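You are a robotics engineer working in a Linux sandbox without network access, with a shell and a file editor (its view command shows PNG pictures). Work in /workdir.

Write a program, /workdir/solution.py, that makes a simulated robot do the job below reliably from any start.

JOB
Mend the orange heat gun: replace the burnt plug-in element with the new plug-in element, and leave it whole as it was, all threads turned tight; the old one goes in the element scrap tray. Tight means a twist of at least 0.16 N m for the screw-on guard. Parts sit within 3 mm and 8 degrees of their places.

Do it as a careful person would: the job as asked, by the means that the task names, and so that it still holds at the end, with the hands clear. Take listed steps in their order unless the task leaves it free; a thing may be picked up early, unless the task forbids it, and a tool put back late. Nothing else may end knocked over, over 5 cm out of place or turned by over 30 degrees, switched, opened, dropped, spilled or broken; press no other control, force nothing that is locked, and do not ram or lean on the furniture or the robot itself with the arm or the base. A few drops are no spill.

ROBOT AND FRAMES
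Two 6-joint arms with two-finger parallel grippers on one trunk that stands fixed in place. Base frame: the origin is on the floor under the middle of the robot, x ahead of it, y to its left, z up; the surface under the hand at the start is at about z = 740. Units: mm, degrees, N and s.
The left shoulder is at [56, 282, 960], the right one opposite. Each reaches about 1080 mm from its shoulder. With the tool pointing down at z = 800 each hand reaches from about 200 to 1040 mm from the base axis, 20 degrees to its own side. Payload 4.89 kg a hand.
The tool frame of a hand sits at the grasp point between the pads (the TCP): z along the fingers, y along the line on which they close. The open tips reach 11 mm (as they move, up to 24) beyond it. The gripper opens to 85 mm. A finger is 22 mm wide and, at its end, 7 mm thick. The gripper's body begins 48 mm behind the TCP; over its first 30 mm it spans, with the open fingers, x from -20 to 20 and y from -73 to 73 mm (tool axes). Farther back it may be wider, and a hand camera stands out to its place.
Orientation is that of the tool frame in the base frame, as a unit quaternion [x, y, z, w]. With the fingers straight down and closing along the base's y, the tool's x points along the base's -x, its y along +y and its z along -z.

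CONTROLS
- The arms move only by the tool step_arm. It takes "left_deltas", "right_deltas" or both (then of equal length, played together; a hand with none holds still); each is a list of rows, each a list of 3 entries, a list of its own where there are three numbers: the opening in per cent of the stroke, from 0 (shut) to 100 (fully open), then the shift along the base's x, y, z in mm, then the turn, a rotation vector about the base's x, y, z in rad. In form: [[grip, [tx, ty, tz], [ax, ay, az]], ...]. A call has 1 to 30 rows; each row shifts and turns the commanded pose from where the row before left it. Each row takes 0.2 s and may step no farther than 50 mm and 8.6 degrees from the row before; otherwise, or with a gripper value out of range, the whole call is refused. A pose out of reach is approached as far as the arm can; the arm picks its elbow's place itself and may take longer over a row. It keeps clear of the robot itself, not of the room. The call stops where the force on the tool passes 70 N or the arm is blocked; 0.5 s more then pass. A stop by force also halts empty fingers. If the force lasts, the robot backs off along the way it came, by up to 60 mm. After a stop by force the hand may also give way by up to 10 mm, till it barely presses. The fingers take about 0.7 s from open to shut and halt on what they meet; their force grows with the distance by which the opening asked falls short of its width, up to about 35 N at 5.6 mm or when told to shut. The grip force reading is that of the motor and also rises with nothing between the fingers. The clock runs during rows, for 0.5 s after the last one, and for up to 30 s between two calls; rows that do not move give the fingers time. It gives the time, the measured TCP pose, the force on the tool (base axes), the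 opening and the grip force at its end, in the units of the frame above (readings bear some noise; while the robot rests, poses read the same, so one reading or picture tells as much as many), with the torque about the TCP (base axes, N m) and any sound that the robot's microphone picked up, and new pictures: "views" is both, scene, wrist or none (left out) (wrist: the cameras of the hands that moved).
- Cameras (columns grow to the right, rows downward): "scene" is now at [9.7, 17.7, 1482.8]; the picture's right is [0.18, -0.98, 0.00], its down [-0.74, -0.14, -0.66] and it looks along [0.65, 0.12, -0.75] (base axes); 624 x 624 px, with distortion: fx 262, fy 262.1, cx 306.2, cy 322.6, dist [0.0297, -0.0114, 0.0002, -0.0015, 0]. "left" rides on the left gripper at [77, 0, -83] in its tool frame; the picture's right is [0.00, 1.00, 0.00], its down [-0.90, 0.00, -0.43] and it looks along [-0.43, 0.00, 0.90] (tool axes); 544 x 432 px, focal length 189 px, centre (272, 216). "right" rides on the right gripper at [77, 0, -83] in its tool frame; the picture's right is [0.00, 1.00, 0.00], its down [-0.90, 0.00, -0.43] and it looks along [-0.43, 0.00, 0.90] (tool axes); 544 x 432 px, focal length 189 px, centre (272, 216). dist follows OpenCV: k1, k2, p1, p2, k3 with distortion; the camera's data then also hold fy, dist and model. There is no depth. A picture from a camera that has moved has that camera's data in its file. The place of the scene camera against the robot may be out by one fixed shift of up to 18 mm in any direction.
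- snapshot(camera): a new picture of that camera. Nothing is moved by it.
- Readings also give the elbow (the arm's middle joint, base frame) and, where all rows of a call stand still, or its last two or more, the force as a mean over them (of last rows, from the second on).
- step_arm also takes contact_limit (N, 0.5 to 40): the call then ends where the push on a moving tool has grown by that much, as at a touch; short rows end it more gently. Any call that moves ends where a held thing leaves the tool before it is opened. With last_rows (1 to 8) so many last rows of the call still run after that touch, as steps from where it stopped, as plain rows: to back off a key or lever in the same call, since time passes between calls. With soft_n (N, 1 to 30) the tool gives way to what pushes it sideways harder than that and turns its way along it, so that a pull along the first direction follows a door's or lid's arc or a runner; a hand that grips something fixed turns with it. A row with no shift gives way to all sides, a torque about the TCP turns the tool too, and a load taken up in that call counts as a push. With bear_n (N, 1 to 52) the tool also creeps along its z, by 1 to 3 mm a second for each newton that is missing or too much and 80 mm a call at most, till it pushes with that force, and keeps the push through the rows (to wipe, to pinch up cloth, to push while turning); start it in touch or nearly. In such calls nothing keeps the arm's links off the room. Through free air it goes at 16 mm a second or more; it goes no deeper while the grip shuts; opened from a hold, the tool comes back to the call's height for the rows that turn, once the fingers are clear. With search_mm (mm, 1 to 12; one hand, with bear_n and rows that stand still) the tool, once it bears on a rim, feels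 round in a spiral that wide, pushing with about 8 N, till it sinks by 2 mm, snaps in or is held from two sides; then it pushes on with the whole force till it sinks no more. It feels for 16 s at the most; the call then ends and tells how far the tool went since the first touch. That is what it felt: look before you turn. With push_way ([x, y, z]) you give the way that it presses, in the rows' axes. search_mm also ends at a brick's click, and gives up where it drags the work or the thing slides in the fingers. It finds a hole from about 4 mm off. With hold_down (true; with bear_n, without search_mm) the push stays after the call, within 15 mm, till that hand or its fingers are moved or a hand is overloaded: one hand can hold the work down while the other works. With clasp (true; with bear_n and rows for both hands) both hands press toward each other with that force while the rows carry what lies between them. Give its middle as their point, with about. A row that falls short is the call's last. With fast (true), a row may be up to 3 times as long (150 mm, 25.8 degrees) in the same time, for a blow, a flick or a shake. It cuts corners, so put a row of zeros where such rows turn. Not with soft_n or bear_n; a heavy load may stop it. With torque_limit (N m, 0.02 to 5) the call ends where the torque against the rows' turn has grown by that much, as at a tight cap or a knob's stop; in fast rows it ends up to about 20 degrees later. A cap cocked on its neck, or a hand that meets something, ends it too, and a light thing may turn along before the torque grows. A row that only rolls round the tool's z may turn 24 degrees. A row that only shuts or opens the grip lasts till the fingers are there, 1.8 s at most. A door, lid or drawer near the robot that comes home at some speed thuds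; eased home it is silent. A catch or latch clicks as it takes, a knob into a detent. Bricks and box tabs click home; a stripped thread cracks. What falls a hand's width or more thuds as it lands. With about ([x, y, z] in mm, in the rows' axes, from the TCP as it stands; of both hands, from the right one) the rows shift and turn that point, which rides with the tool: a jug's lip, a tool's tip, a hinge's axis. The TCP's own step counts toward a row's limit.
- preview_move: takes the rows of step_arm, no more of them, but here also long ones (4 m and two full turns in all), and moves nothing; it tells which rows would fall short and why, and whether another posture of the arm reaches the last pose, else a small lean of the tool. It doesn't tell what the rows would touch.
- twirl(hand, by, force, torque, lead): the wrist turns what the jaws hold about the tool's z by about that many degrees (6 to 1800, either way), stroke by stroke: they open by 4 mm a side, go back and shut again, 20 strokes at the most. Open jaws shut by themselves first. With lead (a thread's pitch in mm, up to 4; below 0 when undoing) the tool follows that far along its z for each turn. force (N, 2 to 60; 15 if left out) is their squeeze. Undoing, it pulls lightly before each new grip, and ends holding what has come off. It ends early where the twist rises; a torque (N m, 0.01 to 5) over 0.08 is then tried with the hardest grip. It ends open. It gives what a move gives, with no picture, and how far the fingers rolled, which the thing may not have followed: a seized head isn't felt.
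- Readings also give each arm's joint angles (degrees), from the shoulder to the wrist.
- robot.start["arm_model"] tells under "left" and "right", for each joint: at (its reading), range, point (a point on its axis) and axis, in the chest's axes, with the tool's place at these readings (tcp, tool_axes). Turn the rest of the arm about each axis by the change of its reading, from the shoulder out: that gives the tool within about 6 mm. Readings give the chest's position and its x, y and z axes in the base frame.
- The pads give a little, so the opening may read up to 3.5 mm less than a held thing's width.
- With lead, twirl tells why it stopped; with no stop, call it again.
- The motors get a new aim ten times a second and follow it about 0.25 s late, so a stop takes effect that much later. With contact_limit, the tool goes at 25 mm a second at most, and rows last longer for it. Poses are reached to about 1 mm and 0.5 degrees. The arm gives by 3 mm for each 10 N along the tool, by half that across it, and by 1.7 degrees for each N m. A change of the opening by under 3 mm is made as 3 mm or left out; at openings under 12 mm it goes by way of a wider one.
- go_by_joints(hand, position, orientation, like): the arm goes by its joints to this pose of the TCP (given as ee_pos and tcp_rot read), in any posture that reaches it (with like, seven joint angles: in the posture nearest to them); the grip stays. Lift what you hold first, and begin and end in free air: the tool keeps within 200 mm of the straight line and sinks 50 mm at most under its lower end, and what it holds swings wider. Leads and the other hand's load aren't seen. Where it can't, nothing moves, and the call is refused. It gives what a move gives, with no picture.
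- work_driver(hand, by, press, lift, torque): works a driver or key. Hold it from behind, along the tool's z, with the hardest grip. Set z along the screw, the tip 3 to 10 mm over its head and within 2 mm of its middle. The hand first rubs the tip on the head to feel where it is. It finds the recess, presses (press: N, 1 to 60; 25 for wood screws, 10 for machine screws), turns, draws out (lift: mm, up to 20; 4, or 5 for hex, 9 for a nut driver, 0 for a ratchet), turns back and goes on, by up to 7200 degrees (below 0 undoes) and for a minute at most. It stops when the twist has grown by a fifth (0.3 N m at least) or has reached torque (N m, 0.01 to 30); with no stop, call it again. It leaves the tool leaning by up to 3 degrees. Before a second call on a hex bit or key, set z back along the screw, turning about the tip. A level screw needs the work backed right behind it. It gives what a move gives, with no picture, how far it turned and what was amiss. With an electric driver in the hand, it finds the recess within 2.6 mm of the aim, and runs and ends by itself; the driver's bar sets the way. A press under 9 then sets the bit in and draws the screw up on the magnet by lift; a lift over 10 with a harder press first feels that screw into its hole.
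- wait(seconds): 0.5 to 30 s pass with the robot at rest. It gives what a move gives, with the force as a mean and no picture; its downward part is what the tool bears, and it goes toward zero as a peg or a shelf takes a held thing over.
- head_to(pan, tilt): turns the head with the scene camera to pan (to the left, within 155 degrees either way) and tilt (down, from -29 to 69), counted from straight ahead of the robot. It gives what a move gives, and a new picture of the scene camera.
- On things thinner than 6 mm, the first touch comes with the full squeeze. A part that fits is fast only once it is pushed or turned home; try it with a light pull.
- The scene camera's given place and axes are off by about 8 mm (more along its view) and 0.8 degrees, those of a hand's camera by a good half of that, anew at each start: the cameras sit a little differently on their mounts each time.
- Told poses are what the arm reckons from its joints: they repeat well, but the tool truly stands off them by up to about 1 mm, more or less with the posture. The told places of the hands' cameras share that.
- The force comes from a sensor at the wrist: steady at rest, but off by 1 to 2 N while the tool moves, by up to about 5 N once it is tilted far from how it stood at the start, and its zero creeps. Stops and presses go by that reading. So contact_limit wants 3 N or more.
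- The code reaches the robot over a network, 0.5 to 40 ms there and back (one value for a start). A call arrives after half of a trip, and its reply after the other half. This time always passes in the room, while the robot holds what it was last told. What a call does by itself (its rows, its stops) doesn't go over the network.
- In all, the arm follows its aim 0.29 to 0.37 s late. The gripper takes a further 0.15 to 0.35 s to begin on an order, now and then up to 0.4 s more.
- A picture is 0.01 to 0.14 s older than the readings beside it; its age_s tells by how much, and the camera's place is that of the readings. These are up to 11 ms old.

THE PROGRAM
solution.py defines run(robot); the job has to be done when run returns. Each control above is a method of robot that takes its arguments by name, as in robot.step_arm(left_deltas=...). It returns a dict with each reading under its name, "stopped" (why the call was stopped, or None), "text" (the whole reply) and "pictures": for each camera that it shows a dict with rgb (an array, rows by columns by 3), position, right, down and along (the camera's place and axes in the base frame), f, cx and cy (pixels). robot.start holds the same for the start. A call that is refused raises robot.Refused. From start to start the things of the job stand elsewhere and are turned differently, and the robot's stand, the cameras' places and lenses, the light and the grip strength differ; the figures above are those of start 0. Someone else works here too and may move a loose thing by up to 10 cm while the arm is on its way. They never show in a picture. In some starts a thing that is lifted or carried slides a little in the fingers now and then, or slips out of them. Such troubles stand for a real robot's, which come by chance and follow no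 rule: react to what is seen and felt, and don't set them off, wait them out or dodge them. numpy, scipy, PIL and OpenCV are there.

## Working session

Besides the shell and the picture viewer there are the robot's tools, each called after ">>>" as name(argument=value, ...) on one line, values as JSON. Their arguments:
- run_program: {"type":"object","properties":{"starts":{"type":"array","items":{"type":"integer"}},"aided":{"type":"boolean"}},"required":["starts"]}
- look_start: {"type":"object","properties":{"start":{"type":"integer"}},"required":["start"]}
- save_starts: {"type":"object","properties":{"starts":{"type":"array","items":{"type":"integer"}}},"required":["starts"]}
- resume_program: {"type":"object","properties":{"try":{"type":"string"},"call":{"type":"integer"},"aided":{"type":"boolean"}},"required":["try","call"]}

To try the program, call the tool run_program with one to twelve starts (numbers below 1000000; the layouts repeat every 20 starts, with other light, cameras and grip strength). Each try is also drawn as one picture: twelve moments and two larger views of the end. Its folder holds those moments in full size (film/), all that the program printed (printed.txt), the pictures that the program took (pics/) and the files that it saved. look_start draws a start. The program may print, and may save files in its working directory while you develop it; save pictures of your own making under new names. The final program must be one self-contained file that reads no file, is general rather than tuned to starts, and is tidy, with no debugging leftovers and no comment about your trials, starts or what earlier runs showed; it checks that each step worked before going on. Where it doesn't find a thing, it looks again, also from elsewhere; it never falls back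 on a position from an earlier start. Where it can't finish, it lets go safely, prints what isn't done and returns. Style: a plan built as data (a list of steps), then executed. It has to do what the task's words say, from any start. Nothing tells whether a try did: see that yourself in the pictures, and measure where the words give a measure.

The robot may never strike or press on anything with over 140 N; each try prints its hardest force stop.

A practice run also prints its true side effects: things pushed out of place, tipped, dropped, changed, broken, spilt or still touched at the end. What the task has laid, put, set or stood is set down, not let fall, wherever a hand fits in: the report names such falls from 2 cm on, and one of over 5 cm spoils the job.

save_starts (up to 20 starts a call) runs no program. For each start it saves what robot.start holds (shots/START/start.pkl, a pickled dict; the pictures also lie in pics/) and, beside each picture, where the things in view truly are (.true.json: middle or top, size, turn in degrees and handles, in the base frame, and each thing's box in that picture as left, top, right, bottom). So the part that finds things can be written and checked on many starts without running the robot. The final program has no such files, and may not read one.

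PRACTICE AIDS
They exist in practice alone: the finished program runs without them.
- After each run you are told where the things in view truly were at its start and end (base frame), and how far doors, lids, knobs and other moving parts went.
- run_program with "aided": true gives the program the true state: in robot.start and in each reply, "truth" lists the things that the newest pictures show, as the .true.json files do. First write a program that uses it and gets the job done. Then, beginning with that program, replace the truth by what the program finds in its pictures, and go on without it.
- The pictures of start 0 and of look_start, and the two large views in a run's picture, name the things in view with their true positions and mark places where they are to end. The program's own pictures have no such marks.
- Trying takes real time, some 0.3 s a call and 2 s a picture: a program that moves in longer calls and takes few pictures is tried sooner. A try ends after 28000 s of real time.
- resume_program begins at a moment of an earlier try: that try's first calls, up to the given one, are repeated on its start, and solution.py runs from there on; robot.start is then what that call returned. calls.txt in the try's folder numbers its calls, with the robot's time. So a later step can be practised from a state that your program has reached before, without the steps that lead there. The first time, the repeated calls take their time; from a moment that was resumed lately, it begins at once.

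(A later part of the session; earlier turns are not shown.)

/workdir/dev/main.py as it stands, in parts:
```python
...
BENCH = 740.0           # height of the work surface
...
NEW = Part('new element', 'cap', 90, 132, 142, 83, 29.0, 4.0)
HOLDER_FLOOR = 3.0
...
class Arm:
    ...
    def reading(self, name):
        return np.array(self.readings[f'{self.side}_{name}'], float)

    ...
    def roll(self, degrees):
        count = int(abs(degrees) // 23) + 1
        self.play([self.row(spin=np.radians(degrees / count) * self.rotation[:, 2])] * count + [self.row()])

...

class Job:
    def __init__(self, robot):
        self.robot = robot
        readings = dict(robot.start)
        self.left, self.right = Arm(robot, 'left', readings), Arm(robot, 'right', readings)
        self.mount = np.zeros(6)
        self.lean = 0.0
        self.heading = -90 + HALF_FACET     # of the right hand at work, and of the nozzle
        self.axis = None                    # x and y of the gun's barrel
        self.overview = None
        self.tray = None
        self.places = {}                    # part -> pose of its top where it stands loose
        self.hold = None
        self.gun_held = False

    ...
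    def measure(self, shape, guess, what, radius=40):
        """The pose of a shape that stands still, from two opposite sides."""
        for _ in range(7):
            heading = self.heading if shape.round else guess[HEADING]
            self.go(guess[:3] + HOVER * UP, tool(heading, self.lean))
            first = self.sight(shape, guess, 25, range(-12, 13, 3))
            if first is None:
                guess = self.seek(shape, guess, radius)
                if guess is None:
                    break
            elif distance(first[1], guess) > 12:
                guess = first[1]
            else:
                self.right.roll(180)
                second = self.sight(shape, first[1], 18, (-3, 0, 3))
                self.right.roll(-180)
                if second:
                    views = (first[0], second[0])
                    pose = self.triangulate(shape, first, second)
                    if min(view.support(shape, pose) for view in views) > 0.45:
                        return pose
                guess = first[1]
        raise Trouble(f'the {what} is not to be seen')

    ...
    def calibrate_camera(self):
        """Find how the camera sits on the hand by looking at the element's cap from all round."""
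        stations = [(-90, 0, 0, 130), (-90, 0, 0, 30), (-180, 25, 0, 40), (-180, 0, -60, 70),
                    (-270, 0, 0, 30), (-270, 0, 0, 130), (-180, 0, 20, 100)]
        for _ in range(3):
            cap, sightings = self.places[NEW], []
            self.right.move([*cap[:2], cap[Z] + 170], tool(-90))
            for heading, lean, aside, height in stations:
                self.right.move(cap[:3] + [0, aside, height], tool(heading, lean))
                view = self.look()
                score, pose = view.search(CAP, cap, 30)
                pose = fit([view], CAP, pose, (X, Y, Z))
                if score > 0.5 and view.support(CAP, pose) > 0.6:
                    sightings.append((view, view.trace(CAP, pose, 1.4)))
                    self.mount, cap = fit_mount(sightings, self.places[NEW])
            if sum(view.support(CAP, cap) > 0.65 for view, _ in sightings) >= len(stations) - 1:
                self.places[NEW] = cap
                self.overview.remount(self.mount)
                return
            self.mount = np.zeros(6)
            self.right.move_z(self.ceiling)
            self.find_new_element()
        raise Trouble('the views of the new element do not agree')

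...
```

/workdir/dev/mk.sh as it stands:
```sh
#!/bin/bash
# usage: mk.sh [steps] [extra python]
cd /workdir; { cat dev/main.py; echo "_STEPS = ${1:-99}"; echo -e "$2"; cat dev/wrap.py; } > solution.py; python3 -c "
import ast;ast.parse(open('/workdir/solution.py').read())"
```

```bash
cd /workdir; cut -c1-330 $(ls -d runs/*_start16 | tail -1)/log.txt
```

```text
===== find the gun
< search_colours gun -> (0.90 [694.57 161.71 740. 0. 0. ])
< search_colours gun -> (0.73 [702.13 150.86 740. 0. 0. ])
< search_colours gun -> (0.73 [691.22 179.18 740. 0. 0. ])
===== find the new element
  #1 [4] l step_ p=[614.3 461.4 1149.5] h=90.3 z=[-0.2 -0.1] j7=-107.9 f=[-0.2 0.2 -0.4] w=72.3 
  #2 [6] r step_ p=[643.7 32.2 1119.1] h=179.9 z=[0.0 0.0] j7=27.4 f=[0.2 -0.6 0.4] w=85.1 
  #3 snap
< search_colours spare -> (1.00 [776.33 -0.34 740. 0. 0. ])
===== calibrate the hand camera
  #4 [10] r step_ p=[777.9 -0.3 1003.3] h=-89.7 z=[0.0 -0.2] j7=-69.3 f=[-0.4 0.7 0.1] w=85.1 
  #5 [11] r step_ p=[775.9 -0.5 963.1] h=-90.2 z=[-0.2 0.3] j7=-68.8 f=[-0.4 0.2 0.2] w=85.1 
  #6 snap
< mount [ 0.03 -1.11  2.81 -0.08  0.02  0.01] [779.36  -3.03 833.03   0.     0.  ] [0.95]
  #7 [13] r step_ p=[779.3 -2.5 862.6] h=-90.2 z=[-0.0 -0.2] j7=-68.9 f=[-0.6 0.2 0.3] w=85.1 
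  #8 snap
< mount [-0.03 -0.7   0.87 -0.12  0.13  0.06] [779.91  -2.93 833.02   0.     0.  ] [0.98, 1.0]
  #9 [16] r step_ p=[780.3 -2.6 874.0] h=-180.0 z=[24.3 -0.1] j7=21.7 f=[0.3 0.2 -0.6] w=85.1 
  #10 snap
< mount [-0.96  0.19  1.62 -0.19  0.09  0.14] [780.72  -2.21 833.02   0.     0.  ] [0.98, 1.0, 1.0]
  #11 [18] r step_ p=[781.3 -62.4 903.1] h=-180.0 z=[-0.1 0.1] j7=16.7 f=[0.0 0.4 0.2] w=85.1 
  #12 snap
< mount [-1.36  1.    0.29 -0.18 -0.22  0.63] [780.17  -1.98 834.5    0.     0.  ] [0.98, 1.0, 1.0, 1.0]
  #13 [21] r step_ p=[780.0 -2.5 864.5] h=90.3 z=[-0.3 -0.0] j7=110.5 f=[0.0 -0.2 0.3] w=85.1 
  #14 snap
< mount [-1.31  0.98  0.07 -0.16 -0.21  0.68] [780.16  -1.91 834.54   0.     0.  ] [0.98, 1.0, 1.0, 1.0, 1.0]
  #15 [23] r step_ p=[780.4 -1.9 964.7] h=89.9 z=[0.0 0.2] j7=110.9 f=[-0.4 0.7 -0.2] w=85.1 
  #16 snap
< mount [-1.1   1.26  0.03 -0.26 -0.13  0.61] [780.18  -1.96 834.57   0.     0.  ] [0.98, 1.0, 1.0, 1.0, 1.0, 0.86]
  #17 [26] r step_ p=[780.2 19.1 934.4] h=179.8 z=[-0.1 0.1] j7=22.3 f=[-0.7 0.5 -0.1] w=85.1 
  #18 snap
< mount [-1.08  1.32  0.06 -0.29 -0.12  0.59] [780.19  -1.97 834.59   0.     0.  ] [0.98, 1.0, 1.0, 1.0, 1.0, 0.91, 0.91]
===== measure the gun
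  #19 [28] r step_ p=[780.6 18.8 1063.6] h=179.8 z=[0.0 0.2] j7=22.4 f=[-0.3 0.7 0.4] w=85.1 
  #20 [32] r step_ p=[661.8 39.0 1063.3] h=-82.3 z=[-0.0 0.2] j7=-70.6 f=[-0.2 -0.2 0.4] w=85.1 
  #21 preview right hand would fall short: row 1 (row 1: joint 3 at its end (1 is at the shoulder); short by 32.0 mm and 0.0 degrees; no clear posture reaches the last pose from here; it does with the tool turned by [4.0, -30.0, 0.0] degrees about the base axes)
  #22 preview right hand would fall short: row 1 (row 1: joint 3 at its end (1 is at the shoulder); short by 16.0 mm and 1.0 degrees; no clear posture reaches the last pose from here; it does with the tool turned by [4.0, -30.0, -3.0] degrees about the base axes)
  #23 preview every row is in reach
  #24 preview every row is in reach
  #25 preview every row is in reach
  #26 [34] r step_ p=[702.3 170.1 1062.5] h=-82.5 z=[-1.7 11.7] j7=-66.5 f=[0.1 0.3 0.0] w=85.1 
  #27 [35] r step_ p=[702.3 169.1 1058.7] h=-82.4 z=[-1.3 11.7] j7=-66.5 f=[-0.6 0.4 0.0] w=85.1 
  #28 snap
< sight slot -> [ 699.87 169.74 1020. -82.6 0. ] support 1.00
  #29 [37] r step_ p=[702.2 169.2 1058.6] h=97.4 z=[-1.3 11.3] j7=113.9 f=[-0.2 0.7 -0.7] w=85.1 
  #30 snap
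< sight slot -> [ 700.55 167.02 1020. -82.65 0. ] support 1.00
  #31 [40] r step_ p=[701.9 169.3 1057.8] h=-82.6 z=[-1.3 11.2] j7=-66.1 f=[-0.5 0.6 0.0] w=85.1 
< measure slot -> [ 700.33 167.96 1022.5 -82.64 0. ] T[nozzle [700, 170, 991] top 1020 yaw -90 tilt 0]
===== find the tray and room for the parts
< search_colours tray -> (0.91 [614.8 -14.18 740. 96. 0. ])
===== hold the gun
  #32 [43] l step_ p=[700.3 312.2 945.0] h=89.4 z=[0.2 -28.5] j7=-105.6 f=[1.9 0.9 -1.6] w=72.3 
  #33 [44] l step_ p=[700.5 265.9 862.3] h=90.2 z=[-0.0 -28.6] j7=-100.3 f=[2.5 1.0 -1.6] w=72.3 
  #34 [47] l step_* p=[700.8 238.1 815.5] h=89.8 z=[-0.5 -28.6] j7=-98.0 f=[2.3 0.6 -1.4] w=72.3 
  #35 [48] r wait p=[701.8 169.4 1057.8] h=-82.7 z=[-1.3 11.1] j7=-66.0 f=[-1.0 0.1 -0.4] w=85.1 
  #36 [50] l step_ p=[700.8 238.3 815.8] h=89.8 z=[-0.5 -28.6] j7=-98.0 f=[2.4 0.5 -1.5] w=49.3 
  #37 [51] r wait p=[701.9 169.3 1057.8] h=-82.7 z=[-1.3 11.1] j7=-66.0 f=[-1.3 0.3 -0.2] w=85.1 
FINAL T[nozzle [700, 170, 991] top 1020 yaw -90 tilt 0] T[guard [700, 170, 899] top 927 yaw -90 tilt 0] T[tube [700, 170, 931] top 980 yaw -90 tilt 0]  T[new p [780, 0, 788] top 833 yaw -90 tilt 0]  T[body [700, 235, 815] top 882 yaw -90 tilt 0] lean 12
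```

```bash
cd /workdir; python3 - <<'E'
import re
s=open('dev/main.py').read()
a,b=s.split('class Job:')
b=b.replace('BENCH','self.bench').replace("        self.mount = np.zeros(6)\n        self.lean","        self.bench = BENCH\n        self.mount = np.zeros(6)\n        self.lean")
b=b.replace("""                self.places[NEW] = cap
""","""                self.places[NEW] = cap
                self.bench = cap[Z] - HOLDER_FLOOR - NEW.height
""")
b=b.replace("""                self.right.roll(180)
""","""                way = 1 if self.right.reading('joint angles')[-1] < -10 else -1
                self.right.roll(180 * way)
""").replace("self.right.roll(-180)","self.right.roll(-180 * way)")
open('dev/main.py','w').write(a+'class Job:'+b)
E
dev/mk.sh
```

```text
(no output)
```

>>> run_program(starts=[16], aided=true)

```text
start 16: the program ran to its end; ended at 261 s after 108 calls; force stops 0; side effects: none; picture: runs/021_start16/film.png
truly, at the start (base frame, mm): flanged outlet tube middle [700.0, 170.0, 931.0], turned -90.0 degrees; new plug-in element middle [780.0, 0.0, 788.0], turned -90.0 degrees; screw-on guard middle [700.0, 170.0, 899.0], turned -90.0 degrees; wide nozzle middle [700.0, 170.0, 991.0], turned -90.0 degrees; element scrap tray top [614.0, -12.0, 744.0], turned 90.0 degrees
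truly, at the end (base frame, mm): flanged outlet tube middle [700.0, 170.0, 931.0], turned -93.0 degrees; mica sleeve middle [701.0, 170.0, 902.0], turned -85.0 degrees; new plug-in element middle [780.0, 0.0, 788.0], turned -90.0 degrees; screw-on guard middle [470.0, 75.0, 767.0], turned -4.0 degrees; wide nozzle middle [535.0, 170.0, 769.0], turned -91.0 degrees; element scrap tray top [614.0, -12.0, 744.0], turned 90.0 degrees; stripped gun body middle [700.0, 235.0, 815.0], turned -90.0 degrees; hot end leaflet middle [939.0, 375.0, 873.0], turned -95.0 degrees; element scrap tray middle [614.0, -12.0, 757.0], turned 90.0 degrees; guide pillar middle [705.0, 695.0, 777.0], turned -90.0 degrees
Could not unscrew the guard: the guard does not come off.
Not done: unscrew the guard; put the guard down; lift the tube and its sleeve off; put the tube down; pull the burnt element out; put the burnt element in the scrap tray; plug the new element in; check the new element; put the tube and its sleeve back; check the tube; put the guard on; screw the guard tight; push the nozzle on; let go of the gun; check the nozzle; take the hands away.
```

```bash
cd /workdir; sed -n '/pull the nozzle/,$p' $(ls -d runs/*_start16 | tail -1)/log.txt | grep -v snap$ | cut -c1-250 | head -190
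```

```text
===== pull the nozzle off
  #38 [52] r step_ p=[700.1 167.4 1058.9] h=-82.3 z=[-1.3 11.6] j7=-66.6 f=[-0.7 0.7 -0.7] w=85.1 
< sight slot -> [ 700.22 168.34 1021.44 -82.73 0. ] support 1.00
  #40 [55] r step_ p=[700.1 167.4 1059.2] h=97.3 z=[-1.4 11.5] j7=113.7 f=[-0.6 0.7 0.0] w=85.1 
< sight slot -> [ 700.37 167.66 1021.44 -82.76 0. ] support 1.00
  #42 [57] r step_ p=[700.3 167.9 1059.6] h=-82.2 z=[-1.4 11.5] j7=-66.6 f=[-0.4 0.3 -0.6] w=85.1 
< measure slot -> [ 700.31 167.9 1022. -82.75 0. ] T[nozzle [700, 170, 991] top 1020 yaw -90 tilt 0]
> grasp nozzle [ 700.31 167.9 1022. -82.75 0. ]
  #43 [59] r step_ p=[700.3 167.8 1047.9] h=-83.2 z=[-1.4 11.8] j7=-65.8 f=[-0.9 0.4 0.1] w=65.3 
< sight slot -> [ 700.44 168.17 1022. -82.7 0. ] support 1.00
  #45 [62] r step_* p=[700.2 168.0 987.7] h=-82.7 z=[-1.5 11.8] j7=-66.3 f=[-0.9 1.0 -0.1] w=65.3 
  #46 [63] r step_ p=[700.3 168.0 987.9] h=-82.7 z=[-1.5 11.8] j7=-66.3 f=[-0.8 0.6 0.1] w=65.3 
  #47 [65] r step_ p=[700.2 168.1 988.0] h=-82.7 z=[-1.5 11.9] j7=-66.3 f=[-0.8 0.7 0.3] w=40.3 
< fit_in_hand view -> [ 699.71 167.87 1022. -82.22 0.12] T[nozzle [700, 170, 991] top 1020 yaw -90 tilt 0] expected [ 700.21 167.89 1022. -82.25 0.12] bias [0. 0. 0. 0. 0.] support 0.76
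< grasp nozzle -> True T[nozzle [700, 170, 991] top 1020 yaw -90 tilt 0]
  #49 [66] r wait p=[700.2 168.1 988.0] h=-82.7 z=[-1.5 11.8] j7=-66.3 f=[-0.8 0.5 0.6] w=40.3 
  #50 [67] l step_ p=[700.7 237.6 816.4] h=89.8 z=[-0.0 -28.6] j7=-97.6 f=[0.7 -0.4 5.5] w=49.3 
  #51 [68] r step_ p=[700.1 168.0 988.2] h=-82.7 z=[-1.5 11.8] j7=-66.3 f=[0.3 0.2 -4.8] w=40.3 L=[700.7 237.6 816.4] [0.6 -0.1 5.7] 
  #52 [69] r step_ p=[700.2 168.5 988.4] h=-82.6 z=[-1.5 11.8] j7=-66.3 f=[1.2 0.7 -13.1] w=40.3 L=[701.0 237.8 816.5] [-0.7 0.0 11.1] 
  #53 [70] r step_ p=[700.6 168.2 991.7] h=-82.7 z=[-1.4 11.9] j7=-66.3 f=[1.2 1.4 -14.3] w=40.3 L=[701.2 237.7 816.3] [-2.1 -0.8 15.2] 
  #54 [72] r step_ p=[700.4 167.9 998.7] h=-82.6 z=[-1.4 12.1] j7=-66.3 f=[0.4 0.9 0.4] w=40.3 L=[701.2 237.7 816.2] [-3.1 -0.4 19.7] 
  #55 [73] r step_ p=[700.9 167.9 999.0] h=-82.7 z=[-1.5 11.8] j7=-66.3 f=[-0.3 0.3 -3.3] w=40.3 L=[701.2 237.7 816.2] [-3.1 -0.4 20.0] 
  #56 [74] r step_ p=[700.1 167.8 1002.7] h=-82.6 z=[-1.4 11.9] j7=-66.3 f=[-0.4 0.5 -0.5] w=40.3 L=[701.2 237.7 816.2] [-2.6 -0.3 19.8] ## heard: pop
  #57 [76] r step_ p=[700.2 167.7 1005.4] h=-82.7 z=[-1.5 11.9] j7=-66.3 f=[-0.3 1.0 -0.7] w=40.3 L=[701.3 237.9 816.5] [-2.7 -0.6 19.0] 
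  #58 [77] r step_ p=[700.0 167.6 1008.2] h=-82.7 z=[-1.5 11.9] j7=-66.3 f=[-0.5 0.7 -0.8] w=40.3 L=[701.3 237.9 816.5] [-2.5 -0.6 19.2] 
  #59 [78] l step_ p=[701.2 237.9 816.6] h=90.0 z=[0.0 -28.8] j7=-97.6 f=[2.1 0.9 -1.1] w=49.3 
===== put the nozzle down
> set_down [535.35 167.95 799.44 -82.66 0. ]
  #60 [79] r step_ p=[700.8 168.0 1064.3] h=-82.7 z=[-1.5 11.8] j7=-66.3 f=[-0.4 0.2 -0.9] w=40.3 
  #61 [81] r step_ p=[535.1 168.0 1064.6] h=-83.2 z=[-1.4 11.9] j7=-58.9 f=[0.1 0.7 -0.9] w=40.3 
  #62 [83] r step_ p=[535.6 167.4 810.1] h=-83.2 z=[-1.4 11.9] j7=-58.9 f=[-0.8 0.2 0.1] w=40.3 
< fit_in_hand view -> [535.29 167.34 844.1 -83.28 0.12] T[nozzle [535, 169, 813] top 842 yaw -91 tilt 0] expected [535.63 167.19 844.1 -82.65 0.12] bias [-0.5 -0.01 0. 0.03 0. ] support 0.96
< check_hold -> True T[nozzle [535, 169, 813] top 842 yaw -91 tilt 0] expected [535.63 167.19 844.1 -82.65 0.12] bias [-0.5 -0.01 0. 0.03 0. ]
  #64 [86] r step_* p=[535.6 168.6 765.7] h=-83.1 z=[-1.4 12.0] j7=-58.9 f=[-0.3 0.8 0.9] w=40.3 ## stopped in row 2 (right hand): TOUCH
  #65 [88] r step_ p=[535.6 168.6 765.7] h=-83.1 z=[-1.4 12.0] j7=-58.9 f=[-0.4 0.6 0.0] w=62.4 
  #66 [89] r step_ p=[535.5 168.3 837.6] h=-83.1 z=[-1.4 12.0] j7=-58.9 f=[-0.9 0.8 -0.9] w=62.7 
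< sight slot -> [535.27 168.83 799.44 -83.53 0. ] support 1.00
< set_down [535.35 167.95 799.44 -82.66 0. ] -> None
===== unscrew the guard
  #68 [92] r step_ p=[535.3 168.1 1064.8] h=-83.1 z=[-1.4 12.0] j7=-58.8 f=[-0.7 0.8 -0.9] w=85.1 
  #69 [94] r step_ p=[699.9 168.8 1063.6] h=-83.1 z=[-1.6 11.4] j7=-65.7 f=[-0.4 0.6 -0.8] w=85.1 
  #70 [95] r step_ p=[700.2 167.7 1020.0] h=-82.5 z=[-1.8 11.9] j7=-66.5 f=[0.0 0.9 -0.5] w=85.1 
< sight rim -> [700.45 168.06 981.44 -82.66 0. ] support 1.00
  #72 [97] r step_ p=[700.9 168.2 1020.3] h=97.6 z=[-2.0 11.7] j7=113.3 f=[-0.3 0.6 0.0] w=85.1 
< sight rim -> [700.41 167.64 981.44 -82.66 0. ] support 1.00
  #74 [100] r step_ p=[700.5 168.1 1019.6] h=-82.2 z=[-1.9 11.7] j7=-66.9 f=[-0.5 0.5 -0.4] w=85.1 
< measure rim -> [700.44 167.79 981.72 -82.66 0. ] T[tube [700, 169, 931] top 980 yaw -90 tilt 0]
  #75 [101] r step_ p=[701.0 167.0 965.6] h=-82.7 z=[0.2 -0.1] j7=-63.7 f=[0.1 0.6 0.4] w=85.1 
  #76 [103] r step_* p=[699.9 168.1 937.2] h=-82.7 z=[0.1 -0.1] j7=-63.5 f=[-1.1 0.6 0.2] w=85.1 
  #77 [104] r step_ p=[700.9 167.9 937.7] h=-82.7 z=[0.2 -0.1] j7=-63.6 f=[-0.9 0.7 0.5] w=68.5 
  #78 [105] r step_ p=[699.7 168.0 937.5] h=-82.7 z=[-0.3 -0.2] j7=-63.6 f=[-0.3 0.5 -0.2] w=68.5 
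  #79 [106] r step_ p=[700.9 167.8 937.5] h=-82.7 z=[0.1 0.4] j7=-63.7 f=[-1.0 -0.2 0.7] w=68.5 
  #80 [150] r twirl p=[700.9 169.7 939.7] h=-37.3 z=[-0.6 -0.0] j7=-109.0 f=[0.1 0.3 -0.4] w=64.8 ## fingers rolled: -405.0 | strokes: 4
  #81 [152] r step_ p=[700.2 167.5 937.8] h=-37.3 z=[-0.2 0.1] j7=-109.1 f=[-0.6 0.6 0.4] w=67.5 
  #82 [153] r step_ p=[701.0 167.8 937.1] h=-37.3 z=[-0.2 0.1] j7=-109.1 f=[-0.7 0.1 0.0] w=67.5 
  #83 [154] r step_ p=[699.7 167.7 937.2] h=-37.3 z=[0.4 -0.4] j7=-108.9 f=[-0.1 0.4 0.0] w=67.5 
  #84 [201] r twirl p=[701.4 169.9 941.3] h=-172.5 z=[0.4 -0.8] j7=26.5 f=[-0.5 0.3 0.0] w=64.3 ## fingers rolled: -405.0 | strokes: 4
  #85 [202] r step_ p=[700.3 167.4 937.0] h=-172.5 z=[0.2 0.0] j7=26.2 f=[-0.7 0.4 0.1] w=67.5 
  #86 [204] r step_ p=[700.3 168.3 938.2] h=-172.4 z=[-0.3 -0.0] j7=26.2 f=[-0.3 0.5 -0.2] w=67.5 
  #87 [205] r step_ p=[700.3 167.5 936.8] h=-172.5 z=[0.2 0.0] j7=26.2 f=[-0.6 0.4 0.3] w=67.5 
  #88 [228] r twirl p=[701.2 169.7 945.0] h=7.3 z=[0.1 -0.1] j7=-153.5 f=[-0.3 0.3 -0.7] w=51.2 ## fingers rolled: -360.0 | strokes: 3 | stopped: it has come off its thread and is still held
  #89 [230] r step_* p=[700.9 169.7 939.9] h=7.3 z=[0.1 -0.1] j7=-153.5 f=[-0.6 0.5 0.5] w=51.2 ## stopped in row 1 (right hand): TOUCH
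  #90 [231] r step_ p=[700.9 169.7 940.0] h=7.3 z=[0.1 -0.1] j7=-153.5 f=[-0.7 0.5 0.1] w=67.5 
  #91 [234] r step_ p=[701.0 167.3 941.8] h=-82.5 z=[-1.7 11.8] j7=-66.6 f=[-0.3 0.5 -0.8] w=67.5 
  #92 [235] r step_ p=[701.0 167.4 943.1] h=-82.8 z=[-1.2 11.9] j7=-66.1 f=[-0.9 0.6 -0.7] w=67.5 
  #93 [236] r step_ p=[699.7 168.1 942.1] h=-82.4 z=[-1.8 11.8] j7=-66.5 f=[-0.3 0.5 -0.2] w=67.5 
  #94 [238] r step_ p=[700.2 168.1 942.6] h=-82.4 z=[-1.5 11.8] j7=-66.5 f=[2.2 1.6 -0.8] w=51.2 
  #95 [240] r step_* p=[700.7 167.9 942.9] h=-82.5 z=[-1.6 11.8] j7=-66.5 f=[1.1 1.9 -0.6] w=51.2 ## stopped in row 1 (right hand): TOUCH
> set_down [470.35 72.95 796.44 -82.66 0. ]
  #96 [241] r step_ p=[699.7 168.1 1063.8] h=-82.5 z=[-1.7 11.8] j7=-66.5 f=[-0.5 1.0 -1.3] w=51.2 
  #97 [244] r step_ p=[469.8 72.7 1064.9] h=-82.5 z=[-1.7 11.8] j7=-63.0 f=[-0.4 0.7 -0.9] w=51.2 
  #98 [246] r step_ p=[470.8 73.5 849.6] h=-82.8 z=[-1.3 11.8] j7=-62.5 f=[-0.1 0.9 -0.6] w=51.2 
< fit_in_hand view -> [470.24 74.55 839.65 -82.85 0.06] T[guard [471, 76, 811] top 839 yaw -4 tilt 2] expected [470.87 73.16 841.44 -82.85 -0.06] bias [0. 0. 0. 0. 0.] support 1.00
< check_hold -> False T[guard [471, 76, 811] top 839 yaw -4 tilt 2] expected [470.87 73.16 841.44 -82.85 -0.06] bias [0. 0. 0. 0. 0.]
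  #100 [249] r step_* p=[470.3 73.5 806.7] h=-82.8 z=[-1.3 11.8] j7=-62.5 f=[-0.6 0.6 -0.1] w=51.2 ## stopped in row 2 (right hand): TOUCH
  #101 [250] r step_ p=[470.3 73.5 806.7] h=-82.8 z=[-1.3 11.8] j7=-62.5 f=[-0.9 0.2 0.1] w=73.6 
  #102 [251] r step_ p=[470.0 73.5 837.0] h=-82.9 z=[-1.5 11.9] j7=-62.5 f=[-0.8 0.9 -0.8] w=73.6 
< sight bore -> [470.15 74.2 796.44 -82.66 0. ] support 1.00
< set_down [470.35 72.95 796.44 -82.66 0. ] -> None
  #104 [253] r step_ p=[470.0 73.5 837.0] h=-82.9 z=[-1.5 11.9] j7=-62.5 f=[-0.5 0.7 -0.7] w=85.1 
  #105 [255] r step_ p=[470.2 73.4 1064.7] h=-82.9 z=[-1.5 11.9] j7=-62.5 f=[0.0 0.3 -0.6] w=85.1 
  #106 [257] r step_ p=[550.4 -31.6 1123.9] h=-82.5 z=[-0.2 0.1] j7=-71.5 f=[-0.4 0.5 -0.2] w=85.1 
  #107 [259] l step_ p=[700.8 237.9 816.0] h=89.8 z=[-0.1 -28.6] j7=-97.7 f=[1.9 0.4 -1.5] w=72.3 
  #108 [261] l step_ p=[700.7 313.4 945.9] h=89.8 z=[-0.1 -28.6] j7=-105.4 f=[1.8 0.4 -2.2] w=72.3 
FINAL T[nozzle [535, 170, 769] top 798 yaw -91 tilt 0] T[guard [470, 75, 767] top 795 yaw -4 tilt 0] T[tube [700, 170, 931] top 980 yaw -93 tilt 0]  T[new p [780, 0, 788] top 833 yaw -90 tilt 0] T[burnt [700, 170, 917] top 962 yaw -90 tilt 0] T[body 
```

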